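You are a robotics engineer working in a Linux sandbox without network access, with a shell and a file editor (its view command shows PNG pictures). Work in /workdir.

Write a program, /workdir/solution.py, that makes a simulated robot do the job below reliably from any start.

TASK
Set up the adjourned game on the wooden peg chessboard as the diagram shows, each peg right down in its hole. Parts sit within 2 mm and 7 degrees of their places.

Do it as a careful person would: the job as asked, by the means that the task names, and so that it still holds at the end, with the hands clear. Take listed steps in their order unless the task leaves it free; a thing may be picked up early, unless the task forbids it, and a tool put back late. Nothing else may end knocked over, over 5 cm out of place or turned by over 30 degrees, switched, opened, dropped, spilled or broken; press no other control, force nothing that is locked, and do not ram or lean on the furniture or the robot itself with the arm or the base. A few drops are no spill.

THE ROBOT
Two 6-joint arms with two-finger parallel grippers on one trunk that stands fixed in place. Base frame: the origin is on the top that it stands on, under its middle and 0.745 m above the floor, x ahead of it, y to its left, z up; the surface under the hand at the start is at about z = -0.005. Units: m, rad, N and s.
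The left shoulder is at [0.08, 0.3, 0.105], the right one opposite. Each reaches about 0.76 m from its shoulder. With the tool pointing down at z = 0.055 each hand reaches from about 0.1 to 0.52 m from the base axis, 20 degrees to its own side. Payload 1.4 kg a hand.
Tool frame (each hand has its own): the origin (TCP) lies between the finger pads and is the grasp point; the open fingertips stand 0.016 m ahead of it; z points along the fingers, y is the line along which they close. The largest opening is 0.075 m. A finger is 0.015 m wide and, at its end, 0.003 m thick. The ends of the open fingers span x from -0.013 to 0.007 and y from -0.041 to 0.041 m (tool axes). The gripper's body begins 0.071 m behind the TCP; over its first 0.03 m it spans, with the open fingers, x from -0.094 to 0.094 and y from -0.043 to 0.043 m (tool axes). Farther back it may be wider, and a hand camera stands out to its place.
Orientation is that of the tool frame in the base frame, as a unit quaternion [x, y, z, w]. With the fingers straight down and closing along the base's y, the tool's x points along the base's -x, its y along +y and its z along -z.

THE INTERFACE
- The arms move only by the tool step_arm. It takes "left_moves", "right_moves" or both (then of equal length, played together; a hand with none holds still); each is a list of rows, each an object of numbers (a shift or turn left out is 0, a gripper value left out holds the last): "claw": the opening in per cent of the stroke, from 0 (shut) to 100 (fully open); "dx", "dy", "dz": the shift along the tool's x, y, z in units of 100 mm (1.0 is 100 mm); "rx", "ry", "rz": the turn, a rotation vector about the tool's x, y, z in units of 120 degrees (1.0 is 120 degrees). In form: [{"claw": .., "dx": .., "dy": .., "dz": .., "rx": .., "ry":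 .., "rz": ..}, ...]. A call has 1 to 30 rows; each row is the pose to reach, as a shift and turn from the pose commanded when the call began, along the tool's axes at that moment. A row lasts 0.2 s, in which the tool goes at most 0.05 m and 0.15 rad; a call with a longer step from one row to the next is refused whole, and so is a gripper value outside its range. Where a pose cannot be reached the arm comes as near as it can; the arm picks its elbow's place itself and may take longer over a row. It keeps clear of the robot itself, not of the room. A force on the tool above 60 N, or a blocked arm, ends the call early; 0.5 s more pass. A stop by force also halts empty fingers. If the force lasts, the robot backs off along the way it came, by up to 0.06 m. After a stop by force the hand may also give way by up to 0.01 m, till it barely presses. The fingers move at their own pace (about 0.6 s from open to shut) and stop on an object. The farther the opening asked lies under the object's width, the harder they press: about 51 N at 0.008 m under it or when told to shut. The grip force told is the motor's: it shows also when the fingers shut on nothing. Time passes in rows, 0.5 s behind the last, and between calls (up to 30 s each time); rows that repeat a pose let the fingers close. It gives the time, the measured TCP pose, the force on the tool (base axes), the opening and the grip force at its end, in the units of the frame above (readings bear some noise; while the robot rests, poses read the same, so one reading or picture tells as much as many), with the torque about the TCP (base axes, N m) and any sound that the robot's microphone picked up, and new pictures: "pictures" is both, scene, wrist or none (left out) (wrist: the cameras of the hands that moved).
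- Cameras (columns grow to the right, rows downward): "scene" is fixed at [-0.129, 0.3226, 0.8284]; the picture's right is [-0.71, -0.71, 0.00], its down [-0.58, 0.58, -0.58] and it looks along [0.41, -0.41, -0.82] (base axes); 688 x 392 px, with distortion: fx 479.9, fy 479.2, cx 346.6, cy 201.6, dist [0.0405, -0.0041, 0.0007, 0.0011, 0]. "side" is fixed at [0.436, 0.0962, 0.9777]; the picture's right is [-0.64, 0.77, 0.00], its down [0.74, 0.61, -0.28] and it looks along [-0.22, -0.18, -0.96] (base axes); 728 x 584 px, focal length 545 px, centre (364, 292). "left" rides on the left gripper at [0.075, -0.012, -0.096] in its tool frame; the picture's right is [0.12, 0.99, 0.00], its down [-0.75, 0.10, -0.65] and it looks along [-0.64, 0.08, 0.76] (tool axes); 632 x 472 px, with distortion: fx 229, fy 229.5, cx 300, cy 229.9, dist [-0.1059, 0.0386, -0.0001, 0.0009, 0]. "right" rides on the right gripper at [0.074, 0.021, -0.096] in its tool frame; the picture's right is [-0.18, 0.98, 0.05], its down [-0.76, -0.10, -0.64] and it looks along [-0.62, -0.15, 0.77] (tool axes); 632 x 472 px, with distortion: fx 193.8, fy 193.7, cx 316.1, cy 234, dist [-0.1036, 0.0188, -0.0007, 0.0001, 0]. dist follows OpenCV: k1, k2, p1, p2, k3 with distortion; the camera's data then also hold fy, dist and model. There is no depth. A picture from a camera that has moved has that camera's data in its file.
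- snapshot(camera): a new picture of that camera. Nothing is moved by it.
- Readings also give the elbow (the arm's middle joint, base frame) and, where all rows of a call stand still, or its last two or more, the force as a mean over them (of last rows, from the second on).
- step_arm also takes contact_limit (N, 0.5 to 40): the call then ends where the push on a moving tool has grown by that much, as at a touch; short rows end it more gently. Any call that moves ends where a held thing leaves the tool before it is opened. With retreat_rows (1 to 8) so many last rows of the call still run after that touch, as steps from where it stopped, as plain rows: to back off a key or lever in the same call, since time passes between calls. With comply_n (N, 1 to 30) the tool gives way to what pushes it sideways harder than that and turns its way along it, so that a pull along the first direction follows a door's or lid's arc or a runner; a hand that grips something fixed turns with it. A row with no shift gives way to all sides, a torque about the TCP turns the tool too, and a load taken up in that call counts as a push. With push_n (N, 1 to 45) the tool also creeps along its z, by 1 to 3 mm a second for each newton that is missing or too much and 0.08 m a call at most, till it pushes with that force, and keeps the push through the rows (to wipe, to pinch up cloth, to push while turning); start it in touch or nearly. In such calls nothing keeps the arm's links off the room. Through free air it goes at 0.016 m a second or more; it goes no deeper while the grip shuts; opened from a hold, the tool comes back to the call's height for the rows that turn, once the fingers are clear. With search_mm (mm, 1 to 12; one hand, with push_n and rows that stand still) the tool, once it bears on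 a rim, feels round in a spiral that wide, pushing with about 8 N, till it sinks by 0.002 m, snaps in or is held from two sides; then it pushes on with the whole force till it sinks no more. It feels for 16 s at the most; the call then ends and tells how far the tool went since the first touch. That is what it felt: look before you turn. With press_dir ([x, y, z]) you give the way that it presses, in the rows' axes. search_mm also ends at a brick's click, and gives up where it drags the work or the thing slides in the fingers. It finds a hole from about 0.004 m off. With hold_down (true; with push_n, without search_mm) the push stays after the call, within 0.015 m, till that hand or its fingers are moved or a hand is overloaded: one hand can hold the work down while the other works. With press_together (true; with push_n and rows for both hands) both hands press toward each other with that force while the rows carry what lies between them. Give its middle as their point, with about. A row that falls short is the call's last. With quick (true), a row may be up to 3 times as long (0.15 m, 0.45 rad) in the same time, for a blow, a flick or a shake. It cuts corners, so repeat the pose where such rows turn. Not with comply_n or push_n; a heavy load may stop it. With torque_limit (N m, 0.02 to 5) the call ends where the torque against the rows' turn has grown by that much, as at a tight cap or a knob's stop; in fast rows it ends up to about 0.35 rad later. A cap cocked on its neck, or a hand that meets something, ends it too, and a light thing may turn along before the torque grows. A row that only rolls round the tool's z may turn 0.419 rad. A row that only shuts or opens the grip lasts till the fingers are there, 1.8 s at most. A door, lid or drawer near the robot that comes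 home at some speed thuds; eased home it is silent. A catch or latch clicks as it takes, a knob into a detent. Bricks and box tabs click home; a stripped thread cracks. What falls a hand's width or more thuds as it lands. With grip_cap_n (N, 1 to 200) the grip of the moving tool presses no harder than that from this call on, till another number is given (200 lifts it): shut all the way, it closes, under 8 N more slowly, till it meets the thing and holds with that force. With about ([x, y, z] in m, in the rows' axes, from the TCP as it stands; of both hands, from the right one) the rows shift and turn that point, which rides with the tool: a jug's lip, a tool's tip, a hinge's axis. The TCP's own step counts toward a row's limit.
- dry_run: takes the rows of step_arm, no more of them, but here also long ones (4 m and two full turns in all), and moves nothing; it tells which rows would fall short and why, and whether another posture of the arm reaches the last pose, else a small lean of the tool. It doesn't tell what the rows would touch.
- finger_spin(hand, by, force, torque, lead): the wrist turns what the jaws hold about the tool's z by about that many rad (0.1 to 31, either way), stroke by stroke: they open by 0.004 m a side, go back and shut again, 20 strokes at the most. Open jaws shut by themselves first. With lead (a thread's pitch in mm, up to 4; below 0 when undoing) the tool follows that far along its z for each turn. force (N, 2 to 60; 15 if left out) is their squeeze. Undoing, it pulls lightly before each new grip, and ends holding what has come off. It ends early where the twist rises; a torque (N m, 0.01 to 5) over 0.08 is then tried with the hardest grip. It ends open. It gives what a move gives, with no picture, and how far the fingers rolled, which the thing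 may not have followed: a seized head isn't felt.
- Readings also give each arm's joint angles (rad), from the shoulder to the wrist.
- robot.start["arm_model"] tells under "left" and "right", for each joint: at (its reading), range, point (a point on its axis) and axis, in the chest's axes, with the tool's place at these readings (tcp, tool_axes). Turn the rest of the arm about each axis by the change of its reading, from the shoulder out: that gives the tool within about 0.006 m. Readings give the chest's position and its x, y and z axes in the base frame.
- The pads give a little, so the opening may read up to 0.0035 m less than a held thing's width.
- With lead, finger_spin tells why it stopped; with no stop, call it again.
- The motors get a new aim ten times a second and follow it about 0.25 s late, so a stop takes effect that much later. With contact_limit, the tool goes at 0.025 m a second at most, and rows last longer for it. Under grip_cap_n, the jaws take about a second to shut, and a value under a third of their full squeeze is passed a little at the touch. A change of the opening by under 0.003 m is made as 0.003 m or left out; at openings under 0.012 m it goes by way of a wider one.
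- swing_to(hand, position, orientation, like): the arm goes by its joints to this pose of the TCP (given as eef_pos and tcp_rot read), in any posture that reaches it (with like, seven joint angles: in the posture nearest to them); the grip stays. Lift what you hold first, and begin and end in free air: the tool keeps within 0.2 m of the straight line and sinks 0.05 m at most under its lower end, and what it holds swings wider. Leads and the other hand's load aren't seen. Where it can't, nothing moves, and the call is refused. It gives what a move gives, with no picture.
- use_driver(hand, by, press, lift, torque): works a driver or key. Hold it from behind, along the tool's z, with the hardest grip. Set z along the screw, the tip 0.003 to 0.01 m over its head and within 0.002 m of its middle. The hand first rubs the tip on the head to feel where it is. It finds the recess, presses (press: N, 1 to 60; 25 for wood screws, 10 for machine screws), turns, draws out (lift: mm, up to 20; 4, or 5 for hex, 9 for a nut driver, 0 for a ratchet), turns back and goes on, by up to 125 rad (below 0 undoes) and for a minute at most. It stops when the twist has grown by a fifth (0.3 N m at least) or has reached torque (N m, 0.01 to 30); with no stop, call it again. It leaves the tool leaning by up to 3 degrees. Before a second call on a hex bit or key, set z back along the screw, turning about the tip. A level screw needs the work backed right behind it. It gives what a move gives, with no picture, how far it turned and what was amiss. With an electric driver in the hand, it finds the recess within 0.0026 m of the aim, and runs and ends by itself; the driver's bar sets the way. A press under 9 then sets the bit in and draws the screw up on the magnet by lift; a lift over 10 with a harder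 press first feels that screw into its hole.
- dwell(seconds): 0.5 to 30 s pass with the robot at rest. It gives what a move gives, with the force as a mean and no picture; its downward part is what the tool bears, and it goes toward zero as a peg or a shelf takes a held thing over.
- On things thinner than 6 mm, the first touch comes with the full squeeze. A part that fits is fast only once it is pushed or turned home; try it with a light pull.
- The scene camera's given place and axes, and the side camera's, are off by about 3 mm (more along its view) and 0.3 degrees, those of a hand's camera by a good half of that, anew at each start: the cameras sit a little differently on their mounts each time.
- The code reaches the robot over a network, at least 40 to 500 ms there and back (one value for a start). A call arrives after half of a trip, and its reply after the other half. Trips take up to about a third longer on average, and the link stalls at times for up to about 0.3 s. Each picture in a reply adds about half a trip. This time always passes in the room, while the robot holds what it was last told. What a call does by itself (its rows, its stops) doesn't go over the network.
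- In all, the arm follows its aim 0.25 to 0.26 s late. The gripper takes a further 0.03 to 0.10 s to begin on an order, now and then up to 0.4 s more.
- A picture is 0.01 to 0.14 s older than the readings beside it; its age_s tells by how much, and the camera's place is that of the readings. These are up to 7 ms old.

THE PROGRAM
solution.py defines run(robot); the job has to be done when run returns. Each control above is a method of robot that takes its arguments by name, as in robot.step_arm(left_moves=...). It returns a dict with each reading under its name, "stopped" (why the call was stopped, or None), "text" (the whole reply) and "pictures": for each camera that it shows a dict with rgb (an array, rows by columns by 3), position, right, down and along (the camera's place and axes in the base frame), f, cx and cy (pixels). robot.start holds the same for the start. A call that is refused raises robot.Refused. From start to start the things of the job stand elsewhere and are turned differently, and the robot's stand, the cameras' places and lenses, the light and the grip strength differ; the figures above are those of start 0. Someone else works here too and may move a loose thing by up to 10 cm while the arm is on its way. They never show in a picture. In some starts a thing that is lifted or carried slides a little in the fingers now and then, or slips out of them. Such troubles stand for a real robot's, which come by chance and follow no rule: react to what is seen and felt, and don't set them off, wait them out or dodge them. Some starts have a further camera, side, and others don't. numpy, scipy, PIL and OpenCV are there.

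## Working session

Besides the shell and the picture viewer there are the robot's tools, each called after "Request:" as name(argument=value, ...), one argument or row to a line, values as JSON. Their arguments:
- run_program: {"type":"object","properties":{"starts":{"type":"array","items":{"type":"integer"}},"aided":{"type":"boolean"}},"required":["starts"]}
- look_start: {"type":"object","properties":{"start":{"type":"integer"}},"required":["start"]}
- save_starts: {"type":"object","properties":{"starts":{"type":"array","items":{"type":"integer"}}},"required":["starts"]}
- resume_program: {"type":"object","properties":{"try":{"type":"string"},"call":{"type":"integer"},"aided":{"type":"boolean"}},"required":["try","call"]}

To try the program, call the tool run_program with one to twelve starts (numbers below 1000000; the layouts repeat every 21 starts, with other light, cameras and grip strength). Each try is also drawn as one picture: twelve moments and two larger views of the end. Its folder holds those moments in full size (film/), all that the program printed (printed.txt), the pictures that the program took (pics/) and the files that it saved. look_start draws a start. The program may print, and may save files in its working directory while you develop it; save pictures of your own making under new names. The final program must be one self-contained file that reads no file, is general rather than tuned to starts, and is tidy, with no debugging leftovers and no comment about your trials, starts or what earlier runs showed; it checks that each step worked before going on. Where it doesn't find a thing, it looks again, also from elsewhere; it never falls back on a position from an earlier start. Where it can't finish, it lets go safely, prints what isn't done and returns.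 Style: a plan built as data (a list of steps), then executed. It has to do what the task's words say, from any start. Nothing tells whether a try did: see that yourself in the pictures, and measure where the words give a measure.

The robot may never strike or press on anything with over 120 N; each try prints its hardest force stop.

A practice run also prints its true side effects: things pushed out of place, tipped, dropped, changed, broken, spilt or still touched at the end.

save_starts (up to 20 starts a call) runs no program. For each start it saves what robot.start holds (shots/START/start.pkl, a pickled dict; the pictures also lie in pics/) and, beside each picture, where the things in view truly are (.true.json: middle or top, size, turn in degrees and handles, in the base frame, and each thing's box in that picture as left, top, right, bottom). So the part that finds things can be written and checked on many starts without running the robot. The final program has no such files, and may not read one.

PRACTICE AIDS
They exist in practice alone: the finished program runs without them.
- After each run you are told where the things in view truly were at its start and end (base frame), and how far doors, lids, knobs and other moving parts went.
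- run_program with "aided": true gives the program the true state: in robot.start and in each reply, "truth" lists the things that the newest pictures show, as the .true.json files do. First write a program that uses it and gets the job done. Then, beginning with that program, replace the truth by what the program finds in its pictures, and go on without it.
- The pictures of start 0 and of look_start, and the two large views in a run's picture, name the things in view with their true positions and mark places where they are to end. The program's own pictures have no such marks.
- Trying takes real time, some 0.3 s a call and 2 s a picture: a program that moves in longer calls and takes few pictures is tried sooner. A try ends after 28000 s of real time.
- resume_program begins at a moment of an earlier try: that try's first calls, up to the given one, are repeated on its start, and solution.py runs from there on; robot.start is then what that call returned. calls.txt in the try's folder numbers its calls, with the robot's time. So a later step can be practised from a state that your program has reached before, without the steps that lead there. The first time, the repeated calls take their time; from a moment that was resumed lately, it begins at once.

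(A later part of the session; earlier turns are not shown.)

```bash
cd /workdir && cat src/30_view.py src/45_pieces.py src/50_scene.py
```

```text
# ---------------------------------------------------------------- pictures

class Lens:
    """A hand camera's optics."""

    def __init__(self, picture):
        self.focal = np.array([picture["f"], picture.get("fy", picture["f"])], float)
        self.centre = np.array([picture["cx"], picture["cy"]], float)
        self.distortion = np.array(picture.get("dist", np.zeros(5)), float)
        self.shape = np.shape(picture["rgb"])[:2]
        self.matrix = np.array([[self.focal[0], 0, self.centre[0]],
                                [0, self.focal[1], self.centre[1]], [0, 0, 1]])
        self.widest = 3.0       # the largest slope of a ray for which the distortion model holds
        slopes = np.linspace(0, self.widest, 100)
        growing = np.diff(self.pixels(vec(slopes, 0, 1))[:, 0]) > 0.2 * slopes[1] * self.focal[0]
        self.widest = slopes[np.argmin(np.append(growing, False))]
        self.coarse_rays = self.rays(grid(range(0, self.shape[1], 2), range(0, self.shape[0], 2))[..., :2])

    def pixels(self, points):
        depth = np.maximum(points[..., 2], length(points[..., :2]) / self.widest + 1e-9)
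        x, y = points[..., 0] / depth, points[..., 1] / depth
        k1, k2, p1, p2, k3 = self.distortion
        r2 = x * x + y * y
        gain = 1 + r2 * (k1 + r2 * (k2 + r2 * k3)) + 2 * (p1 * y + p2 * x)
        return np.stack([x * gain + p2 * r2, y * gain + p1 * r2], -1) * self.focal + self.centre

    def rays(self, pixels):
        """Points at depth 1 that show at these pixels."""
        flat = cv2.undistortPointsIter(np.asarray(pixels, float).reshape(-1, 1, 2), self.matrix,
                                       self.distortion, None, None, (3, 40, 1e-4))[:, 0]
        return vec(flat[:, 0], flat[:, 1], 1)

    def shows(self, points, free):
        """Whether points of the camera's frame fall on the free part of the picture."""
        ahead = length(points[..., :2]) < self.widest * points[..., 2]
        return ahead & (sample(free, self.pixels(points)) > 0.99)


def sample(image, pixels):
    """The image's values at pixel positions of any array shape."""
    flat = np.asarray(pixels, np.float32).reshape(-1, 2)
    padded = np.pad(flat, ((0, 256 - len(flat) % 256), (0, 0))).reshape(-1, 256, 2)
    values = cv2.remap(image, padded, None, cv2.INTER_LINEAR)
    channels = image.shape[2:]
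    return values.reshape(-1, *channels)[:len(flat)].reshape(pixels.shape[:-1] + channels)


def blur(image, sigma):
    return cv2.GaussianBlur(np.asarray(image, np.float32), (0, 0), sigma)


def fill_hull(image, pixels, value=1):
    corners = np.round(np.clip(pixels, -5000, 5000) * 16).astype(np.int32)
    cv2.fillConvexPoly(image, cv2.convexHull(corners), value, shift=4)


class View:
    """A picture from a hand camera together with the arm's posture."""

    def __init__(self, arm, picture):
        self.arm, self.lens = arm, arm.lens
        self.rgb = np.asarray(picture["rgb"], np.uint8)
        self.q = inverse(inv(arm.stand) @ camera_pose(picture) @ inv(arm.given_mount))
        self.lead, self.opening = arm.aim - self.q, arm.opening
        self.board_in_camera = None
        self.refresh()

    def refresh(self):
        """Takes over the arm's latest calibration."""
        self.tool = self.arm.tool_at(self.q, self.lead)
        self.pose = self.tool @ self.arm.mount
        self.free = self.arm.free_picture(self.opening)

    def sample(self, image, points):
        """The image's values at world points, and whether each point is in the picture."""
        local = apply(inv(self.pose), points)
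        return sample(image, self.lens.pixels(local)), self.lens.shows(local, self.free)

    def shows(self, points):
        return self.lens.shows(apply(inv(self.pose), points), self.free)

    @cached_property
    def smooth(self):
        return blur(self.rgb, 0.6)

    @cached_property
    def marks(self):
        return mark_pieces(self, self.arm.scene)

    def grey(self):
        return self.rgb[..., :2].mean(-1, dtype=np.float32)


def camera_pose(picture):
    axes = np.array([picture["right"], picture["down"], picture["along"]]).T
    return pose(Rotation.from_matrix(axes).as_matrix(), picture["position"])


# ---------------------------------------------------------------- checker patterns

def best_checker(view, planes, square, reach):
    """The best place for an 8 by 8 pattern that lies square in one of the planes."""
    step = square / 5
    span = np.arange(-reach // step, reach // step + 1) * step
    wave = np.sin(np.pi * np.arange(-20, 21) / 5).astype(np.float32)
    flat = np.full(41, 0.35, np.float32)
    image, best = np.log(blur(view.grey(), 0.8) + 10), (-np.inf, None)
    for plane in planes:
        values, seen = view.sample(image, apply(plane, grid(span, span)))
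        contrast = values - blur(values * seen, 3.5) / (blur(seen, 3.5) + 1e-6)
        score = -cv2.sepFilter2D(np.tanh(contrast / 0.08) * seen, -1, wave, wave) \
            - cv2.sepFilter2D(seen.astype(np.float32), -1, flat, flat)
        row, column = np.unravel_index(score.argmax(), score.shape)
        if score[row, column] > best[0]:
            best = score[row, column], plane @ shift(span[column], span[row])
    return best[1]


def peak_offset(before, middle, after):
    return (after - before) / (2 * (2 * middle - before - after) + 1e-9)


def fit_corners(view, frame, square, least=12):
    """Refines a pattern's pose on its inner corners; None if too few of them are found."""
    step, half = square / 36, 9
    edge = np.tanh(np.arange(-half, half + 1) / 1.5).astype(np.float32)
    corners = grid(np.arange(-3, 4), np.arange(-3, 4)).reshape(-1, 3)
    local, image = inv(view.pose) @ frame, view.grey()
    for reach, threshold in ((14, 0.75), (6, 0.8), (3, 0.88)):
        span = np.arange(-half - reach, half + reach + 1) * step
        visible = corners[view.lens.shows(apply(local, corners * square), view.free)]
        places, found = [], []
        for corner in visible:
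            patch = sample(image, view.lens.pixels(apply(local, corner * square + grid(span, span))))
            sign = 1 if corner.sum() % 2 else -1
            match = cv2.matchTemplate(patch, sign * np.outer(edge, edge), cv2.TM_CCOEFF_NORMED)
            y, x = np.unravel_index(match.argmax(), match.shape)
            if match[y, x] > threshold and 0 < min(x, y) and max(x, y) < 2 * reach:
                offset = vec(x + peak_offset(*match[y, x - 1:x + 2]) - reach,
                             y + peak_offset(*match[y - 1:y + 2, x]) - reach, 0)
                places.append(corner * square)
                found.append(corner * square + offset * step)
        if len(places) < (least if reach == 3 else 6):
            return None
        pixels = view.lens.pixels(apply(local, found))
        fit = least_squares(
            lambda six: (view.lens.pixels(apply(local @ nudge(six), places)) - pixels).ravel(),
            np.zeros(6), loss="soft_l1", f_scale=0.3, x_scale=[1, 1, 1, 0.1, 0.1, 0.1], max_nfev=30)
        local = local @ nudge(fit.x)
    spread = np.linalg.eigvalsh(np.cov(np.array(places)[:, :2].T))[0] ** 0.5
    return view.pose @ local if np.median(abs(fit.fun)) < 0.3 and spread > 0.6 * square else None


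def find_checker(view, planes, square):
    """Pose of an 8 by 8 pattern (x along the ranks, a1 dark) near one of the planes, or None."""
    frame = fit_corners(view, best_checker(view, planes, square, 0.45), square)
    if frame is None:
        return None
    frame = best_checker(view, [frame, frame @ turn(Z, np.pi / 2)], square, 0.3)
    return fit_corners(view, frame, square, least=20)


def levelled_board(frame):
    return shift(*origin(frame)[:2], BOARD_SIZE[2]) @ turn(Z, heading(frame[:3, 0]))


def board_shift(before, after):
    """How far the squares of the board lie apart between two poses, at most."""
    corners = grid([-0.1, 0.1], [-0.1, 0.1])
    return length(apply(before, corners) - apply(after, corners)).max()


# ---------------------------------------------------------------- finding pieces

# Weights of log red, green and blue that set a piece off from wood.
TONE = {"cream": (-2, 2.5, 0.5), "red": (1, -1, 0)}
# What a step in hue, to lighter and to darker counts toward a piece's edge.
EDGE_WEIGHTS = {"cream": ((-20, 17, 3), 7, 4.5), "red": ((9.4, -9.4, 0), 2.3, 3.3)}
# How far a fit may turn a piece about, and shift it along, its own axes.
LOOSE = (0.5, 0.5, 2, 0.01, 0.01, 0.01)
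STANDING = (0.01, 0.01, 2, 0.01, 0.01, 0.001)
LEVEL = (0.01, 0.01, 0.2, 0.01, 0.01, 0.0005)       # in upright axes through its middle
PINCHED = (0.02, 0.1, 0.05, 0.002, 0.001, 0.001)    # in the tool's axes
QUICK = vec(3, 2.5, 2, 1) * MM
THOROUGH = vec(3, 2.5, 2, 1.5, 1, 0.8, 0.5) * MM


def surface_classes(view, scene):
    """For every second pixel: 0 unusable, 1 table, 2 dark wood, 3 foam, 4 light square."""
    rows, columns = view.free[::2, ::2].shape
    eye = origin(view.pose)
    ahead = apply(view.pose, view.lens.coarse_rays)
    classes, nearest = np.ones(len(ahead), np.uint8), np.full(len(ahead), np.inf)
    for block in scene.blocks():
        share = block.entry(eye, ahead)
        classes[share < nearest] = 3 if block.size is FOAM_SIZE else 2
        nearest = np.minimum(nearest, share)
    on_board = apply(inv(scene.board), eye + (ahead - eye) * np.minimum(nearest, 9)[:, None]) / SQUARE
    classes[(abs(on_board) < 4).all(1) & (np.floor(on_board[:, :2]).sum(1) % 2 == 1)] = 4
    above_table = (eye[2] - ahead[:, 2]) * np.minimum(scene.card_box().entry(eye, ahead), 9) < eye[2]
    classes[np.isinf(nearest) & above_table] = 0
    return classes.reshape(rows, columns) * view.free[::2, ::2]


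def mark_pieces(view, scene):
    """An image that rates each pixel as cream, as red and as usable at all, from 0 to 1."""
    classes = surface_classes(view, scene)
    colours = np.log(blur(view.rgb, 1.0)[::2, ::2] + 10)
    neutral = (np.indices(classes.shape).sum(0) % 2 * 255).astype(np.uint8)   # leaves a median alone
    marks = []
    for weights in TONE.values():
        tone = colours @ weights
        tone = np.clip(128 + 50 * (tone - np.median(tone[classes > 0])), 0, 255).astype(np.uint8)
        ground = np.zeros_like(tone)
        for kind in (1, 2, 3, 4):
            own = classes == kind
            median = cv2.medianBlur(np.where(own, tone, neutral), 41 if kind == 1 else 31)
            ground[own] = median[own]
        ground = cv2.dilate(ground, np.ones((3, 3), np.uint8))
        marks.append(np.clip((tone - 1.0 * ground) / 10 - 0.5, 0, 1))
    marks[0] *= colours.max(-1) - colours[..., 0] < 0.25        # neither green nor blue
    return np.dstack(marks + [ndimage.binary_erosion(classes)]).astype(np.float32)


def votes(views, scene, points):
    """For each point, the share of the views that see cream there, and red."""
    total, weights = np.zeros(points.shape[:-1] + (2,)), np.full(points.shape[:-1], 4.0)
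    for view in views:
        local = apply(inv(view.pose), points)
        marks = sample(view.marks, view.lens.pixels(local) / 2)
        weight = marks[..., 2] * (local[..., 2] > 0.3 * length(local)) / length(local) ** 2 \
            * scene.in_sight(origin(view.pose), points)
        total += weight[..., None] * marks[..., :2]
        weights += weight
    return total / weights[..., None]


def best_views(views, scene, point, count):
    """The views that show a point from nearest and from the most different sides."""
    around = point + vec(*combinations([-0.012, 0.012], [-0.012, 0.012], [0, 0.025]))
    sights = np.array([origin(view.pose) - point for view in views]).reshape(-1, 3)
    gain = np.array([(view.shows(around) & scene.in_sight(origin(view.pose), around)).mean() ** 2
                     * view.lens.focal[0] for view in views]) / length(sights)
    gain, chosen = np.where(gain > 300, gain, 0), []
    while len(chosen) < count and gain.any():
        best = gain.argmax()
        chosen.append(views[best])
        gain *= np.clip(0.5 + length(unit(sights) - unit(sights[best])), 0, 1)
        gain[best] = 0
    return chosen


def trace_rod(views, scene, seed, colour):
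    """Middle, upward direction and length of the coloured stick that passes by the seed."""
    span = np.arange(-0.06, 0.061, 0.0025)
    cells = np.array([grid(span + seed[0], span + seed[1], z) for z in np.arange(0.003, 0.085, 0.0025)])
    share = votes(views, scene, cells)[..., COLOURS.index(colour)]
    share /= np.clip(share[length(cells - seed) < 0.006].mean() + 0.1, 0.5, 1)
    labels = ndimage.label(share > 0.55, np.ones((3, 3, 3)))[0]
    near = labels[(length(cells - seed) < 0.006) & (labels > 0)]
    if not len(near):
        return None
    own = labels == np.bincount(near).argmax()
    points, weights = cells[own], share[own] - 0.45
    ends = np.random.default_rng(0).choice(points, (2, 300, 1), p=weights / weights.sum())
    ends[0] = seed + np.clip(ends[0] - seed, -0.004, 0.004)
    apart = length(np.cross(points - ends[0], unit(ends[1] - ends[0] + 1e-6)))
    apart = apart[(np.exp(-(apart / 0.008) ** 4) @ weights).argmax()]
    for _ in range(4):
        inner = weights * np.exp(-(apart / 0.009) ** 4) + 1e-9
        middle = inner @ points / inner.sum()
        axis = np.linalg.eigh((points - middle).T * inner @ (points - middle))[1][:, 2]
        apart = length(np.cross(points - middle, axis))
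    along = (points[apart < 0.009] - middle) @ axis
    if len(along) < 50:
        return None
    low, high = np.percentile(along, [1, 99])
    return middle + axis * (low + high) / 2, axis * np.sign(axis[2] + 1e-9), high - low


def outline(piece, view):
    """Points of the piece's frame that lie on its outline in the view, and the outward normals."""
    local = inv(view.pose) @ piece.frame
    corners = apply(local, np.vstack(PARTS[piece.kind]))
    flat = corners[:, :2] / np.maximum(corners[:, 2:], 0.02)
    zoom = 200 / np.ptp(flat, axis=0).max()
    low = flat.min(0) - 3 / zoom
    canvas = np.zeros((207, 207), np.uint8)
    for part in np.split((flat - low) * zoom, np.cumsum([len(part) for part in PARTS[piece.kind]])[:-1]):
        fill_hull(canvas, part)
    contour = max(cv2.findContours(canvas, cv2.RETR_EXTERNAL, cv2.CHAIN_APPROX_NONE)[0], key=len)[:, 0]
    contour = ndimage.gaussian_filter1d(contour / zoom + low, 2, axis=0, mode="wrap")
    points = vec(*contour.T, 1)
    pixels = view.lens.pixels(points)
    tangents = np.roll(pixels, -1, 0) - np.roll(pixels, 1, 0)
    run = np.cumsum(length(tangents)) / 2
    picks = np.searchsorted(run, np.arange(0, run[-1], 1.5))
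    depths = corners[cKDTree(flat).query(contour[picks])[1], 2:]
    return apply(inv(local), points[picks] * depths), unit(tangents[picks] @ [[0, 1], [-1, 0]])


def find_edges(view, colour, pixels, normals, reach):
    """Offset along each normal to the piece's edge, and how distinct that edge is (0 to 1)."""
    steps = np.arange(-np.ceil(3 * reach) - 7, np.ceil(3 * reach) + 8) / 2
    lines = pixels[:, None] + steps[:, None] * normals[:, None]
    levels = ndimage.gaussian_filter1d(np.log(sample(view.smooth, lines) + 200), 1, 0, mode="wrap")
    drop = ndimage.correlate1d(levels, [1, 1, 0, -1, -1], 1)
    hue, lighter, darker = EDGE_WEIGHTS[colour]
    light = drop @ [0.3, 0.55, 0.15]
    drop = drop @ hue + np.maximum(lighter * light, -darker * light)
    before, middle, after, steps = drop[:, 4:-6], drop[:, 5:-5], drop[:, 6:-4], steps[5:-5]
    marks = sample(view.marks, lines / 2)
    own, usable = marks[..., COLOURS.index(colour)], marks[..., 2]
    strength = np.tanh(np.maximum(middle, 0)) * (middle >= np.maximum(before, after)) \
        * (1 - 0.4 * (usable * (1 - own))[:, 1:-9]) * (1 - 0.7 * (usable * own)[:, 10:])
    best = np.arange(len(pixels)), (strength * np.exp(-0.5 * (steps / reach) ** 2)).argmax(1)
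    fraction = np.clip(peak_offset(before[best], middle[best], after[best]), -0.5, 0.5)
    return steps[best[1]] + fraction / 2, strength[best]


def fit_piece(piece, views, scene, spread, reaches=THOROUGH, about=None, slack=0.001):
    """Moves a piece until its outline lies on the edges in the views, and scores it.

    spread is how far it may turn about and shift along its own axes, or those of the frame
    about. reaches is how far edges are sought in each round, slack how far a camera may be off.
    """
    start = frame = piece.frame if about is None else about
    within, offsets = inv(frame) @ piece.frame, np.zeros((len(views), 2))
    stiffness = np.append(spread, np.full(offsets.size, slack)) ** -2.0
    for reach in reaches:
        moved = inv(start) @ frame
        matrix = np.diag(stiffness)
        pull = -stiffness * np.concatenate([rotation_vector(moved), origin(moved), offsets.ravel()])
        matches = []
        for k, view in enumerate(views):
            points, normals = outline(piece, view)
            points, local = apply(within, points), inv(view.pose) @ frame
            scale = view.lens.focal[0] / length(origin(local))
            pixels, *probes = view.lens.pixels(apply(local, points + np.eye(4)[:, None, 1:] * 1e-5))
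            slopes = ((probes - pixels) * normals).sum(-1).T / 1e-5
            slopes = np.hstack([np.cross(points, slopes), slopes, normals * scale])
            pixels += offsets[k] * scale
            seen = (sample(view.free, pixels + normals) > 0) \
                & scene.in_sight(origin(view.pose), apply(frame, points))
            tolerance = np.hypot(reach * scale, 0.8)
            errors, strength = find_edges(view, piece.colour, pixels, normals, tolerance)
            weights = seen * strength ** 2 / (2 * tolerance ** 2 + 1.5 * errors ** 2)
            own = np.r_[:6, 6 + 2 * k:8 + 2 * k]
            matrix[np.ix_(own, own)] += slopes.T * weights @ slopes
            pull[own] += slopes.T * weights @ errors
            matches.extend((strength * np.exp(-(errors / np.hypot(0.0005 * scale, 0.6)) ** 2))[seen])
        change = 1.3 * np.linalg.solve(matrix, pull)
        frame = frame @ nudge(change[:6])
        offsets += change[6:].reshape(-1, 2)
        piece = replace(piece, frame=frame @ within, score=np.sum(matches) / (len(matches) + 10))
    return piece


def frame_along(axis, position=np.zeros(3)):
    """A frame with this z axis whose x axis is level."""
    tilt = np.arccos(np.clip(axis[2], -1, 1))
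    return pose(position=position) @ turn(Z, heading(axis) + np.pi / 2) @ turn(X, tilt)


def first_guesses(scene, kind, seed, middle, axis, extent):
    """Frames in which a piece may make up this stick, each with the freedom its fit is to have."""
    if axis[2] > 0.6 or extent < 0.03:
        foot = middle + axis * (seed[2] - middle[2]) / axis[2] if axis[2] > 0.9 else seed
        ground = scene.surface(foot)
        yield from ((shift(*foot[:2], z), STANDING) for z in {ground, max(ground - PEG, 0)})
    if 0.25 < axis[2] < 0.97:
        low = min(extent / 2 + 0.004, (middle[2] - 0.002) / axis[2])
        yield frame_along(axis, middle - axis * low), LOOSE
    if axis[2] < 0.8 and abs(HEIGHT[kind] - 0.008 - extent) < 0.02:
        for way in (axis, -axis):
            yield frame_along(way, middle - way * (HEIGHT[kind] / 2 + 0.001)), LOOSE


def identify(views, scene, colour, kinds, seed):
    """The best fit of each kind of piece to what shows at the seed."""
    rod, fits = trace_rod(views, scene, seed, colour), {}
    for kind in kinds if rod else ():
        rolls = np.arange(0, 360, 45 if kind == "knight" else 360) * DEG
        tries = [(fit_piece(Piece(colour, kind, frame @ turn(Z, roll)), views[:5], scene, spread, QUICK), spread)
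                 for frame, spread in first_guesses(scene, kind, seed, *rod) for roll in rolls]
        if tries:
            piece, spread = max(tries, key=lambda entry: entry[0].score * scene.footing(entry[0]))
            fits[kind] = fit_piece(piece, views, scene, spread)
            fits[kind].score *= scene.footing(fits[kind])
    return fits


def find_candidates(views, scene, points, sought):
    """Whatever looks like one of the sought pieces over these points, each as its fits by kind."""
    ground = points + Z * scene.surface(points)[..., None]
    cells = ground + np.arange(0.008, 0.045, 0.007)[:, None, None, None] * Z
    shares = ndimage.gaussian_filter(votes(views, scene, cells), (0.5, 1, 1, 0))
    shares[1] = np.maximum(shares[1], 1.3 * shares.mean(0))      # a column: a piece that stands
    cells, shares = cells[:3], shares[:3]
    shares[..., [not any(colour == own for own, _ in sought) for colour in COLOURS]] = 0
    for solid in [*scene.pieces, *POLE, *ARM_STANDS, scene.card_box(), *scene.connectors()]:
        shares[solid.distance(cells) < 0.004] = 0
    candidates, found, sure = [], list(scene.pieces), 0
    while shares.max() > (0.55 if sure >= len(sought) else 0.2):
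        *cell, shade = np.unravel_index(shares.argmax(), shares.shape)
        seed, colour = cells[tuple(cell)], COLOURS[shade]
        share = shares.max()
        shares[length(cells - seed) < 0.014, shade] = 0
        near = best_views(views, scene, seed, 8)
        fits = identify(near, scene, colour, {kind for own, kind in sought if own == colour}, seed)
        best = max(fits.values(), key=lambda piece: piece.score, default=None)
        DBG.append((share, best and best.score))
        if best and best.score > 0.17 and all(piece.distance(best.middle) > 0.002 for piece in found):
            shares[best.distance(cells) < 0.009, shade] = 0
            for p in fits.values(): p.dbg = share, near
            candidates.append(fits)
            found.append(best)
            sure += best.score > 0.25
    return candidates
DBG = []


def assign(candidates, sought):
    """The pieces that best account for the candidates, each with its lead over another reading."""
    table = np.array([[fits[kind].score if kind in fits and fits[kind].colour == colour else 0
                       for fits in candidates] + [0] * len(sought) for colour, kind in sought])

    def total(scores):
        return scores[linear_sum_assignment(-scores)].sum()

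    chosen = []
    for row, column in zip(*linear_sum_assignment(-table)):
        if table[row, column] > 0:
            without = table.copy()
            without[[entry == sought[row] for entry in sought], column] = -1
            lead = (total(table) - total(without)) / table[row, column]
            chosen.append((candidates[column][sought[row][1]], lead))
    return chosen


# ---------------------------------------------------------------- what is in the way

SAFE_HEIGHT = 0.07      # loose things on the table are lower than this
POLE = [Rod(-0.03 * Z, 0.01 * Z, 0.06), Rod(0 * Z, Z, 0.028)]
ARM_STANDS = [solid for base in ARM_BASE.values() for solid in (
    Box(shift(0.058, base[1], 0.02), (0.09, 0.22, 0.04)), Rod(base + 0.03 * Z, base + 0.1 * Z, 0.048))]


def leaning_plane(foot_x, foot_y=0.0, yaw=0.0):
    """Frame of a card's face that leans away from the robot, its origin on the table."""
    return shift(foot_x, foot_y) @ turn(Z, yaw - np.pi / 2) @ turn(X, CARD_LEAN)


class Scene:
    """What is known of the table."""

    def __init__(self):
        self.board = None
        self.card = None
        self.trays = []
        self.pieces = []
        self.arms = []
        self.anchored = False

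    def anchor(self):
        """Fits the board's place and both arms' calibration together."""
        arms = [arm for arm in self.arms if arm.sightings]
        misfits = [arm.misfit() for arm in arms]

        def split(values):
            return shift(*values[:2]) @ turn(Z, values[2]), values[3:].reshape(len(arms), -1)

        def errors(values):
            world_shift, terms = split(values)
            return np.concatenate([f(row, world_shift) for f, row in zip(misfits, terms)])

        start = np.concatenate([np.zeros(3)] + [arm.terms for arm in arms])
        world_shift, terms = split(least_squares(errors, start, x_scale="jac", max_nfev=20).x)
        self.board = world_shift @ self.board
        for arm, row in zip(arms, terms):
            arm.terms = row
            arm.sightings = [(*sighting[:3], self.board) for sighting in arm.sightings]

    def hole(self, square):
        """The frame of a piece that sits right down on a (file, rank) square."""
        file, rank = square
        return self.board @ shift((file - 3.5) * SQUARE, (rank - 3.5) * SQUARE, -PEG)

    def seated(self, square):
        """The piece that sits right down in the square's hole, or None."""
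        return next((piece for piece in self.pieces if piece.axis[2] > np.cos(8 * DEG)
                     and length(origin(piece.frame) - origin(self.hole(square))) < 0.003), None)

    def move_board(self, board):
        """Takes a new pose for the board; the pieces on it go along."""
        for piece in self.pieces:
            if (abs(apply(inv(self.board), piece.middle)[:2]) < BOARD_SIZE[:2] / 2).all():
                piece.frame = board @ inv(self.board) @ piece.frame
        self.board = board

    def blocks(self):
        return self.trays + ([] if self.board is None else [Box(self.board, BOARD_SIZE)])

    def surface(self, points):
        """Height of what a piece would rest on at these points."""
        return np.max([block.size[2] * (block.distance(points * [1, 1, 0] + 0.005 * Z) < 0)
                       for block in self.blocks()], 0)

    def footing(self, piece):
        """1 for a piece that rests on something, less the more it floats or is sunk in."""
        corners = apply(piece.frame, np.vstack(PARTS[piece.kind]))
        gap = min(corners[:, 2].min(), *(block.distance(corners).min() for block in self.blocks()))
        return 1 / np.hypot(1, (gap / 0.006) ** 2)

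    def in_sight(self, eye, points):
        clear = np.ones(points.shape[:-1], bool)
        low = points[..., 2] < BOARD_SIZE[2]
        for block in self.blocks():
            clear[low] &= block.entry(eye, points[low]) > 1
        return clear

    def connectors(self):
        """The parts that stand in the foam tray."""
        return [Box(tray.frame @ shift(z=0.02), tray.size + (-0.02, -0.024, 0.02))
                for tray in self.trays if tray.size is FOAM_SIZE]

    def card_box(self):
        return Box(self.card @ shift(0.058, -0.01, 0.002), (0.43, 0.33, 0.05))

    def surroundings(self, known_free):
        """The robot's own stand, the card, and bounds for what lies beyond the work area.

        The bounds give way to the points in known_free, where pieces were seen to stand.
        """
        x, y, _ = np.transpose([[0.42, -0.39, 0], [0.42, 0.45, 0], *known_free])
        if self.board is not None:
            x = np.append(x, self.board[0, 3] + 0.11)
            y = np.append(y, self.board[1, 3] + np.array([-0.38, 0.38]))
        solids = POLE + ARM_STANDS + self.connectors() + [
            Box(leaning_plane(x.max() + 0.015), (4, 4, 1)),
            Box(shift(0, y.min() - 0.04) @ turn(X, -np.pi / 2), (4, 4, 1)),
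            Box(shift(0, y.max() + 0.04) @ turn(X, np.pi / 2), (4, 4, 1))]
        if self.card is not None:
            solids.append(self.card_box())
        return solids

    def clearance(self, arm, q, opening, held=None, floor=None, ignore=None, known_free=(), alone=False):
        """Least gap, up to 3 cm, that the arm and what it holds have in each posture."""
        q = np.atleast_2d(q)
        centres, radii = arm.hand_spheres(opening, held)
        hand = apply(arm.tool_at(q), centres)
        joints = arm.joints_at(q)
        shoulder, elbow, wrist = (joints[:, k, None] for k in range(3))
        gap = (Rod(shoulder, elbow, 0.038).distance(hand) - radii).min(1)
        links = np.concatenate([elbow + (wrist - elbow) * t for t in np.linspace(0, 1, 6)], 1)
        points = np.concatenate([hand, links], 1)
        radii = np.append(radii, np.full(6, 0.04))
        if floor is not None:
            gap = np.minimum(gap, (points[..., 2] - radii).min(1) - floor)
        gap = np.minimum(gap, 0.03)
        solids = self.surroundings(known_free) + self.blocks()
        solids += [piece for piece in self.pieces if piece is not ignore]
        solids += [rod for other in self.arms if other is not arm
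                   for rod in other.rods(REST if alone else other.q)]
        cells = np.append(np.floor(centres / 0.04) @ [1, 32, 1024], 0.5 + np.arange(6) // 2)
        for cell in np.unique(cells):
            group, radius = points[:, cells == cell], radii[cells == cell]
            middle = group.mean(1)
            bound = (length(group[0] - middle[0]) + radius).max()
            for solid in solids:
                near = solid.distance(middle) - bound < gap
                if near.any():
                    gap[near] = np.minimum(gap[near], (solid.distance(group[near]) - radius).min(1))
        return gap
```

```bash
cd /workdir && cat src/70_survey.py src/75_planning.py src/80_handling.py src/90_job.py
```

```text
# ---------------------------------------------------------------- choosing viewpoints

def viewing_postures(arm, count=1500):
    """Random postures in free air from which the camera looks down or ahead."""
    q = arm.random.uniform([-1.7, -0.3, 0.8, 0.2, -1.0, -2.0], [1.7, 0.9, 2.2, 1.5, 1.0, 2.0],
                           (12 * count, 6))
    tool = arm.tool_at(q)
    x, y, z = origin(tool).T
    q = q[(x > 0.08) & (z > 0.1) & (z < 0.34) & (tool[:, 2, 2] < -0.3)][:2 * count]
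    margin = 0.012 if len(arm.sightings) > 2 else 0.029
    return q[arm.scene.clearance(arm, q, STROKE, floor=SAFE_HEIGHT, alone=True) > margin][:count]


def choose_views(arms, points, normal, distance, count, enough=0.0):
    """Postures that together show the points from about this distance and from several sides.

    Fewer than count are chosen once a further view would add less than enough per point.
    """
    points = np.reshape(points, (-1, 3))
    owners, postures, quality, directions = [], [], [], []
    for arm in arms:
        q = viewing_postures(arm)
        camera = arm.tool_at(q) @ arm.mount
        free = cv2.erode(arm.free_picture(STROKE), np.ones((25, 25), np.uint8))
        sight = origin(camera)[:, None] - points
        facing = np.clip((unit(sight) @ normal - 0.4) / 0.3, 0, 1)
        nearness = np.minimum(distance * np.sqrt(arm.lens.focal[0] / 230) / length(sight), 1) ** 3
        owners += [arm] * len(q)
        postures.extend(q)
        quality.extend(arm.lens.shows(apply(inv(camera), points), free) * facing * nearness)
        directions.extend(unit(sight).astype(np.float32))
    quality, directions = np.array(quality), np.array(directions)
    gain, chosen = quality.copy(), []
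    for _ in range(count):
        best = gain.sum(1).argmax()
        if gain[best].mean() <= enough:
            break
        chosen.append((owners[best], postures[best]))
        alike = np.clip(1 - length(directions - directions[best]) / 0.6, 0, 1)
        gain *= 1 - quality[best] ** 0.5 * (0.45 + 0.55 * alike)
    return sorted(chosen, key=lambda choice: (choice[0].hand, choice[1][5]))


# ---------------------------------------------------------------- planning a move

# Heights (mm) at which a piece is taken: by the body, and by the head where it is to swing.
GRIP_HEIGHTS = {"pawn": (28, 32), "rook": (37, 40), "knight": (33, 37), "bishop": (35, 41),
                "queen": (41, 51), "king": (43, 53)}
# Points (x, z in mm) of the pads that may meet it, each with a cost for being near their edge.
PAD_POINTS = [(-1, 7, 0), (-1, 10, 0.7), (2, 11, 2), (-4, 11, 2), (2.5, 12.5, 6), (-4, 12.5, 6)]
GRIP_WIDTH = 0.014
SWING_COST, STOPOVER_COST = 3, 10


@dataclass
class Grip:
    """How the fingers hold a piece. A slant below zero has the peg toward the hand's camera."""
    height: float
    slant: float
    pad: np.ndarray
    cost: float = 0.0
    swings: bool = False

    @property
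    def tool(self):
        """The tool's pose in the piece's frame."""
        return shift(z=self.height) @ DOWN @ turn(Y, self.slant) @ pose(position=-self.pad)


def grips_for(kind):
    body, head = GRIP_HEIGHTS[kind]
    return [Grip(height * MM, slant * DEG, vec(x, 0, z) * MM, cost + (height == head and slant > -40),
                 height == head and slant <= -40 and z > 8)
            for height in (body, head) for x, z, cost in PAD_POINTS for slant in range(-120, 101, 10)]


def pose_costs(arm, piece, tools, width):
    """The cost of having the hand at each pose, and the opening that it has best there."""
    q = arm.solve(tools)
    margin = np.minimum(joint_margin(q), joint_margin(arm.solve(shift(z=0.025) @ tools)) + 0.02)
    costs, openings = np.full(len(tools), np.inf), np.zeros(len(tools))
    usable = np.flatnonzero((margin > 0.04) & (tools[:, 2, 2] < -0.7) & (abs(tools[:, 2, 1]) < 0.45))
    reach = length(origin(tools) - origin(arm.stand))
    base = (np.maximum(0.15 - margin, 0) / 0.08) ** 2 + (np.maximum(reach - 0.35, 0) / 0.12) ** 2 \
        + ((tools[:, 2, 0] + 0.15) / 0.35) ** 2 + (tools[:, 2, 1] / 0.2) ** 2
    known_free = [other.middle for other in arm.scene.pieces]

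    def gaps(poses, opening):
        return arm.scene.clearance(arm, arm.solve(poses), opening, floor=0, ignore=piece,
                                   known_free=known_free, alone=True) if len(poses) else np.zeros(0)

    for play in (0.007, 0.004, 0.002, 0.001):
        opening = width + 2 * play
        gap = gaps(shift(z=0.006) @ tools[usable], opening)
        tight = gap < 0.0055
        gap[tight] -= gaps(tools[usable[tight]], opening) < -0.001
        cost = base[usable] + ((0.007 - np.minimum(gap, play)) / 0.002) ** 2
        better = (gap > -0.001) & (cost < costs[usable])
        costs[usable[better]], openings[usable[better]] = cost[better], opening
        usable = usable[gap < play * 0.6]
    return costs, openings


@dataclass
class Stance:
    """A pose of the hand at which a piece is taken or let go, and the piece's frame there."""
    cost: float
    tool: np.ndarray
    opening: float
    frame: np.ndarray


def best_stances(arm, piece, frames, holds, width=GRIP_WIDTH, extra=0.0):
    """For each hold (the tool in the piece's frame), the best stance among the piece's frames."""
    tools = frames @ np.array(holds)[:, None]
    costs, openings = (column.reshape(len(holds), -1)
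                       for column in pose_costs(arm, piece, tools.reshape(-1, 4, 4), width))
    costs += extra
    return [Stance(costs[best], tools[best], openings[best], frames[best[1]])
            for best in enumerate(costs.argmin(1))]


def pick_stances(arm, piece, holds):
    if piece.kind != "knight":
        frames = frame_along(piece.axis, origin(piece.frame)) @ turn(Z, np.arange(0, 360, 6) * DEG)
        return best_stances(arm, piece, frames, holds)
    turns = np.array([0, -8, 8, 180, 172, 188])
    cheeks, edges = (best_stances(arm, piece, piece.frame @ turn(Z, (turns + quarter) * DEG), holds,
                                  width, cost + (turns % 180 > 0))
                     for quarter, width, cost in ((0, 0.011, 0), (90, 0.019, 4)))
    return [min(pair, key=lambda stance: stance.cost) for pair in zip(cheeks, edges)]


def put_stances(arm, piece, places, holds, width=GRIP_WIDTH):
    frames = np.reshape(places, (-1, 1, 4, 4)) @ turn(Z, np.arange(0, 360, 10) * DEG)
    return best_stances(arm, piece, frames.reshape(-1, 4, 4), holds, width)


def stopovers(scene, piece, giver, taker):
    """Free places where one arm can leave a piece and the next can take it up well."""
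    head, pad = GRIP_HEIGHTS[piece.kind][1] * MM, vec(-1, 0, 10) * MM
    others = [other for other in scene.pieces if other is not piece]
    if piece.upright:
        places = scene.hole(combinations(range(8), range(8)))
        slants, solids, room = (-20, -20), others, 0.022
    else:
        x, y, yaw = combinations(np.arange(0.13, 0.45, 0.02), np.arange(-0.34, 0.3, 0.02),
                                 np.arange(0, 360, 30) * DEG)
        places = shift(x, scene.board[1, 3] + y, 0.0085) @ turn(Z, yaw) @ turn(X, 94 * DEG) \
            @ shift(z=-0.03)
        slants, room = (90, -90), 0.04
        solids = others + scene.blocks() + scene.surroundings([])
    gap = np.min([solid.distance(apply(places, [0.03 * Z])[:, 0]) for solid in solids], 0)
    places, gap = places[gap > room], gap[gap > room]
    costs = 3 * np.maximum(1.5 - gap / room, 0)
    for arm, slant in zip((giver, taker), slants):
        tools = places[:, None] @ turn(Z, np.arange(0, 360, 30) * DEG) @ Grip(head, slant * DEG, pad).tool
        costs += pose_costs(arm, piece, tools.reshape(-1, 4, 4), GRIP_WIDTH)[0].reshape(-1, 12).min(1)
    return places[[k for k in np.argsort(costs)[:3] if np.isfinite(costs[k])]]


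@dataclass
class Move:
    """One arm takes a piece, perhaps has it swung to another slant, and puts it at one of places."""
    cost: float
    arm: Arm
    piece: Piece
    grip: Grip
    pick: Stance
    swing_to: float | None
    places: np.ndarray


def moves_to(arm, piece, grips, picks, places, extra=0.0):
    """Every way for an arm to bring the piece to one of the places."""
    usable = [(grip, pick) for grip, pick in zip(grips, picks) if np.isfinite(pick.cost)]
    if not usable or not len(places):
        return []
    puts = put_stances(arm, piece, places, [grip.tool for grip, _ in usable])
    moves = [Move(extra + grip.cost + pick.cost + put.cost, arm, piece, grip, pick, None, places)
             for (grip, pick), put in zip(usable, puts)]
    grip, pick = min(usable, key=lambda pair: (not pair[0].swings, pair[0].cost + pair[1].cost))
    if grip.swings:
        slants = np.array([-25, -15, -5]) * DEG
        puts = put_stances(arm, piece, places, [replace(grip, slant=slant).tool for slant in slants])
        moves += [Move(extra + grip.cost + pick.cost + SWING_COST + put.cost, arm, piece, grip, pick,
                       slant, places) for slant, put in zip(slants, puts)]
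    return moves


def plan_move(scene, piece, square):
    """The best move that brings a piece to its square, or to a stopover on the way; else None."""
    grips, hole = grips_for(piece.kind), scene.hole(square)[None]
    picks = {arm: pick_stances(arm, piece, [grip.tool for grip in grips]) for arm in scene.arms}
    moves = [move for arm in scene.arms for move in moves_to(arm, piece, grips, picks[arm], hole)]
    hanging = Grip(GRIP_HEIGHTS[piece.kind][1] * MM, -20 * DEG, 0.01 * Z).tool
    for giver, taker in itertools.product(scene.arms, repeat=2):
        extra = STOPOVER_COST + put_stances(taker, piece, hole, [hanging])[0].cost
        if all(extra + min(pick.cost for pick in picks[giver]) < move.cost for move in moves):
            moves += moves_to(giver, piece, grips, picks[giver], stopovers(scene, piece, giver, taker),
                              extra)
    return min((move for move in moves if np.isfinite(move.cost)), key=lambda move: move.cost, default=None)


# ---------------------------------------------------------------- handling a piece

SWING_GRIP, FIRM_GRIP = 18, 35      # N
SEEN = 0.15                         # the least score of a piece that counts as seen


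def pick_up(move):
    """Looks at the piece from just above, closes the fingers on it and lifts it."""
    arm, piece, scene, tool = move.arm, move.piece, move.arm.scene, move.pick.tool
    back = unit(Z - tool[2, 1] * tool[:3, 1])
    top = max(piece.at(HEIGHT[piece.kind])[2], piece.at(move.grip.height)[2] + 0.014)
    entry = pose(position=back * (top - tool[2, 3] + FINGER_TIP + 0.004))
    arm.travel(arm.solve_leaning(arm.raised(tool)), move.pick.opening)
    arm.line(shift(z=0.015) @ entry @ tool, 0.012)
    planned = piece.frame
    seen = fit_piece(piece, [arm.look()], scene, LEVEL, about=pose(position=piece.middle), slack=1e-4)
    note("pick", piece, seen)
    if seen.score < max(SEEN, 0.45 * piece.score):
        raise Failed(f"the {piece} does not show where it was")
    tool = seen.frame @ inv(planned) @ tool
    if length(origin(tool) - origin(move.pick.tool)) > 0.008:
        raise Failed(f"the {piece} has moved")
    arm.settle(entry @ tool, back, max(0.0005, (move.pick.opening - GRIP_WIDTH) / 6))
    arm.settle(tool, back)
    for push in (0.003, 0.008):
        if arm.tool[2, 3] > tool[2, 3] + 0.0012:
            arm.line(pose(position=-push * back) @ tool)
    miss = origin(inv(arm.tool) @ tool)
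    if miss[2] > 0.004:
        raise Failed(f"the fingers stopped {miss[2] / MM:.0f} mm short of the {piece}")
    arm.set_opening(0, grip_cap_n=FIRM_GRIP if move.swing_to is None else SWING_GRIP)
    note("grip", miss / MM, round(arm.opening / MM, 1))
    if arm.opening < 0.006:
        raise Failed(f"the fingers missed the {piece}")
    scene.pieces.remove(piece)
    arm.held = seen.moved(shift(miss[0], 0, miss[2]) @ inv(tool))
    arm.line(shift(z=0.02) @ arm.tool)
    arm.rise()


def measure_held(arm, view, pivot, turns=(0,)):
    """Fits the held piece anew; it may have turned in the fingers by about one of turns."""
    about = view.tool @ pose(position=pivot)
    guesses = [arm.held.moved(about @ turn(Y, angle) @ pose(position=-pivot)) for angle in turns]
    seen = max((fit_piece(guess, [view], arm.scene, PINCHED, about=about, slack=1e-4)
                for guess in guesses), key=lambda piece: piece.score)
    note("held", guesses[0], seen, view)
    arm.held = seen.moved(inv(view.tool))


def swing(move):
    """Turns the piece peg down in the fingers by pushing its foot with the other hand."""
    holder = move.arm
    pusher = next(arm for arm in holder.scene.arms if arm is not holder)
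    side = np.sign(holder.stand[1, 3])
    holder.travel(holder.solve(shift(0.25, 0, 0.19) @ turn(Z, -17 * DEG * side) @ DOWN
                               @ turn(Y, -10 * DEG) @ turn(X, 48 * DEG * side)))
    pivot = holder.held.at(move.grip.height)
    measure_held(holder, holder.look(), pivot)
    slant = np.arctan2(holder.held.axis[0], -holder.held.axis[2])
    foot, away = holder.held.at(0.012) - pivot, np.cross(holder.held.axis, Y)
    facing = turn(Y, -135 * DEG) @ turn(X, -90 * DEG * side)

    def beside_foot(share, gap, drawn_back=0.004):
        contact = pivot + apply(turn(Y, share * (slant - move.swing_to)), foot + gap * away)
        return holder.tool @ pose(position=contact) @ facing @ shift(-FINGER_FRONT, 0, -drawn_back)

    pusher.travel(pusher.solve(beside_foot(0, 0.024, 0.07)), 0)
    try:
        pusher.line(beside_foot(0, 0.024))
        for share in (0.1, 0.4, 0.7, 1):
            pusher.line(beside_foot(share, 0.011), 0.003)
        pusher.line(beside_foot(1, 0.03))
    finally:
        pusher.line(pusher.tool @ shift(z=-0.06))
    holder.set_opening(0, grip_cap_n=FIRM_GRIP)
    pusher.look()
    pusher.travel(REST)
    measure_held(holder, holder.look(), pivot, slant - move.swing_to + vec(0, -12, 12, 25, 50, 75) * DEG)


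def put_down(move):
    """Sets the held piece at the best of the move's places, presses it home and lets go."""
    arm, scene, board = move.arm, move.arm.scene, move.arm.scene.board
    stance = put_stances(arm, None, move.places, [inv(arm.held.frame)], arm.opening + 0.002)[0]
    if not np.isfinite(stance.cost):
        raise Failed(f"the {arm.held} cannot be put down as it is held")
    arm.travel(arm.solve_leaning(arm.raised(stance.tool)))
    pivot, tool = arm.held.at(move.grip.height), stance.tool
    for _ in range(5):
        arm.line(shift(z=0.028) @ tool, 0.012)
        view = arm.look()
        measure_held(arm, view, pivot)
        here = scene.board if view.board_in_camera is None else view.pose @ view.board_in_camera
        place = here @ inv(board) @ stance.frame
        roll = inv(place) @ stance.tool @ arm.held.frame
        tool = place @ turn(Z, heading(roll[:3, 0])) @ inv(arm.held.frame)
        arm.settle(shift(z=PEG + 0.004) @ tool, tolerance=0.0007)
        note("hover", (origin(arm.tool) - origin(tool)) / MM, view.board_in_camera is not None)
        arm.line(shift(z=-0.002) @ tool, 0.004)
        note("down", (origin(arm.tool) - origin(tool)) / MM)
        if arm.tool[2, 3] < tool[2, 3] + 0.004:
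            break
        sight = arm.held.moved(arm.tool).at(PEG) - origin(arm.tool @ arm.mount)
        sunk = sight * (tool[2, 3] + PEG - arm.tool[2, 3]) / sight[2]
        arm.held = arm.held.moved(inv(arm.tool) @ pose(position=sunk) @ arm.tool)
    else:
        raise Failed(f"the peg of the {arm.held} did not find its hole")
    arm.line(shift(z=-0.007) @ tool, 0.004)
    note("press", (origin(arm.tool) - origin(tool)) / MM)
    piece, arm.held = replace(arm.held, frame=scene.board @ inv(here) @ tool @ arm.held.frame), None
    arm.line(arm.tool)
    arm.set_opening(stance.opening)
    arm.line(shift(z=0.02) @ arm.tool)
    arm.rise()
    scene.pieces.append(piece)
    seen = fit_piece(piece, [arm.look()], scene, LEVEL, about=pose(position=piece.middle), slack=1e-4)
    note("put", piece, seen)
    if seen.score < SEEN or length(seen.middle - piece.middle) > 0.003:
        raise Failed(f"the {piece} did not stay where it was put")


# ---------------------------------------------------------------- the job

class Job:
    def __init__(self, robot):
        self.scene = Scene()
        self.arms = self.scene.arms = [Arm(robot, hand, self.scene) for hand in HANDS]
        self.views = []
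        self.position = {}

    def park(self, but=None):
        for arm in sorted(self.arms, key=lambda arm: abs(arm.tool[1, 3])):
            if arm is not but and abs(arm.aim - REST).max() > 0.01:
                arm.travel(REST)

    def survey(self, points, distance, count, normal=Z, arms=None, enough=0.0):
        """Takes pictures of the points from several sides."""
        views = []
        for arm, q in choose_views(arms or self.arms, points, normal, distance, count, enough):
            try:
                self.park(but=arm)
                arm.travel(q, STROKE)
                views.append(arm.look())
            except Failed as reason:
                print(f"Leaving out a viewpoint: {reason}")
        return views

    def find_board(self):
        """Finds the board, calibrates both arms on it and reads which side is White's."""
        scene = self.scene
        for count in (2, 4, 8):
            if scene.board is None:
                self.views += self.survey(grid(np.arange(0.2, 0.46, 0.04), np.arange(-0.45, 0.4, 0.04)), 0.3, count)
        if scene.board is None:
            raise Failed("the board was not found")
        span = np.linspace(-0.11, 0.11, 7)
        for arm, _ in itertools.product(self.arms, range(3)):
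            if len(arm.sightings) < 5:
                self.views += self.survey(apply(scene.board, grid(span, span)), 0.2,
                                          7 - len(arm.sightings), arms=[arm])
        match = label_match([(view, view.pose @ view.board_in_camera) for view in self.views
                             if view.board_in_camera is not None])
        if abs(match) < 0.1:
            raise Failed("the board's labels could not be read")
        scene.anchored = True
        half_turn = turn(Z, np.pi * (match < 0))
        scene.board = scene.board @ half_turn
        for view in self.views:
            view.refresh()
            if view.board_in_camera is not None:
                view.board_in_camera = view.board_in_camera @ half_turn

    def read_card(self):
        """Finds the card behind the board and reads the position from its diagram."""
        scene, sightings, views = self.scene, [], list(self.views)
        foot, yaw = combinations(np.arange(0.42, 0.65, 0.02), np.arange(-20, 21, 5) * DEG)
        planes = leaning_plane(foot, scene.board[1, 3], yaw)
        for attempt in range(5):
            found = [(view, find_checker(view, planes, CARD_SQUARE)) for view in views]
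            sightings += [(view, card) for view, card in found
                          if card is not None and abs(card[2, 1] - np.sin(CARD_LEAN)) < 0.08]
            if sightings:
                places = np.array([origin(card) for _, card in sightings])
                apart = length(places[:, None] - places)
                central = apart.sum(1).argmin()
                scene.card = sightings[central][1]
                agreeing = list(itertools.compress(sightings, apart[central] < 0.02))
                self.position = read_diagram(agreeing) if attempt else None
                if self.position:
                    return
                card, span = scene.card, np.linspace(-4, 4, 7) * CARD_SQUARE
            else:
                card = leaning_plane(0.5, scene.board[1, 3]) @ shift(y=0.16)
                span = np.linspace(-0.3, 0.3, 9)
            views = self.survey(apply(card, grid(span, span)), 0.22, 3 + attempt, card[:3, 2])
        raise Failed("the diagram could not be read")

    def work_area(self, step, spot=None, radius=np.inf, border=0.0):
        """A grid over the part of the table where pieces may be, within radius of the spot."""
        middle = np.zeros(2) if spot is None else spot[:2]
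        low = np.maximum(middle - radius, (0.03, self.scene.board[1, 3] - 0.41))
        high = np.minimum(middle + radius, (0.6, self.scene.board[1, 3] + 0.39 + border))
        return grid(*(np.arange(*ends, step) for ends in zip(low, high)))

    def missing(self):
        known = Counter((piece.colour, piece.kind) for piece in self.scene.pieces)
        return list((Counter(self.position.values()) - known).elements())

    def recheck(self, views):
        """Fits the known pieces to new views and forgets those that are gone."""
        scene = self.scene
        for piece in list(scene.pieces):
            near = best_views(views, scene, piece.at(PEG), 6)
            if len(near) >= 3:
                seen = fit_piece(piece, near, scene, LOOSE)
                note("check", piece, seen)
                piece.frame, piece.score = seen.frame, seen.score
                if seen.score * scene.footing(seen) < 0.22:
                    scene.pieces.remove(piece)

    def take_stock(self, spot=None):
        """Finds where all pieces are now, looking round the spot first and everywhere if need be."""
        scene, views, self.views = self.scene, self.views, []
        for radius in [0.16] * (spot is not None) + [np.inf] * 2:
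            points = self.work_area(0.03, spot, radius)
            points = points[apply(inv(scene.card), points)[..., 2] > -0.07]
            if np.isinf(radius):
                views += self.survey(points, 0.25, 18, enough=0.02)
            else:
                views += self.survey(points, 0.2, 6)
            for view in views:
                view.refresh()
            if np.isinf(radius):
                scene.trays = find_trays(views, self.work_area(0.0015, border=0.12),
                                         [Box(scene.board, BOARD_SIZE), *POLE, *ARM_STANDS])
            self.recheck(views)
            sought = self.missing()
            if sought:
                candidates = find_candidates(views, scene, self.work_area(0.003, spot, radius), sought)
                found = assign(candidates, sought)
                note("found", found)
                scene.pieces += [piece for piece, lead in found if piece.score > 0.24 and lead > 0.05]
            if not self.missing():
                return

    def piece_for(self, square):
        """The loose piece that goes to this square; like pieces share out their squares by distance."""
        scene, wanted = self.scene, self.position[square]
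        squares = [other for other in self.open_squares() if self.position[other] == wanted]
        done = [scene.seated(other) for other in self.position if other not in self.open_squares()]
        pieces = [piece for piece in scene.pieces if (piece.colour, piece.kind) == wanted and piece not in done]
        ways = [length(piece.middle - origin(scene.hole(other))) ** 2 for other in squares for piece in pieces]
        pairs = zip(*linear_sum_assignment(np.reshape(ways, (len(squares), len(pieces)))))
        return next((pieces[column] for row, column in pairs if squares[row] == square), None)

    def open_squares(self):
        return [square for square, wanted in self.position.items()
                if str(self.scene.seated(square)) != " ".join(wanted)]

    def clear_hands(self):
        for arm in self.arms:
            if arm.opening < 0.006:
                arm.held = None
            if abs(arm.aim - REST).max() > 0.01:
                arm.rise()

    def fill(self, square):
        """Brings the right piece to a square, looking again and trying anew where a move fails."""
        for attempt in range(4):
            piece = self.piece_for(square)
            move = piece and plan_move(self.scene, piece, square)
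            if not move:
                return
            note("move", move, square)
            try:
                self.park(but=move.arm)
                for action in (pick_up, put_down) if move.swing_to is None else (pick_up, swing, put_down):
                    action(move)
            except Failed as reason:
                print(f"Looking again: {reason}")
                self.clear_hands()
                self.take_stock(origin(move.arm.tool))


def run(robot):
    job = Job(robot)
    job.park()
    for step in (job.find_board, job.read_card, job.take_stock):
        step()
    for _ in range(2):
        def order(square):
            piece = job.piece_for(square)
            return not (piece and piece.upright), HEIGHT[job.position[square][1]], job.position[square][0]
        for square in sorted(job.open_squares(), key=order):
            job.fill(square)
        job.take_stock(origin(job.scene.board))
        print("open", job.open_squares())
        if not job.open_squares():
            break
    job.park()
```

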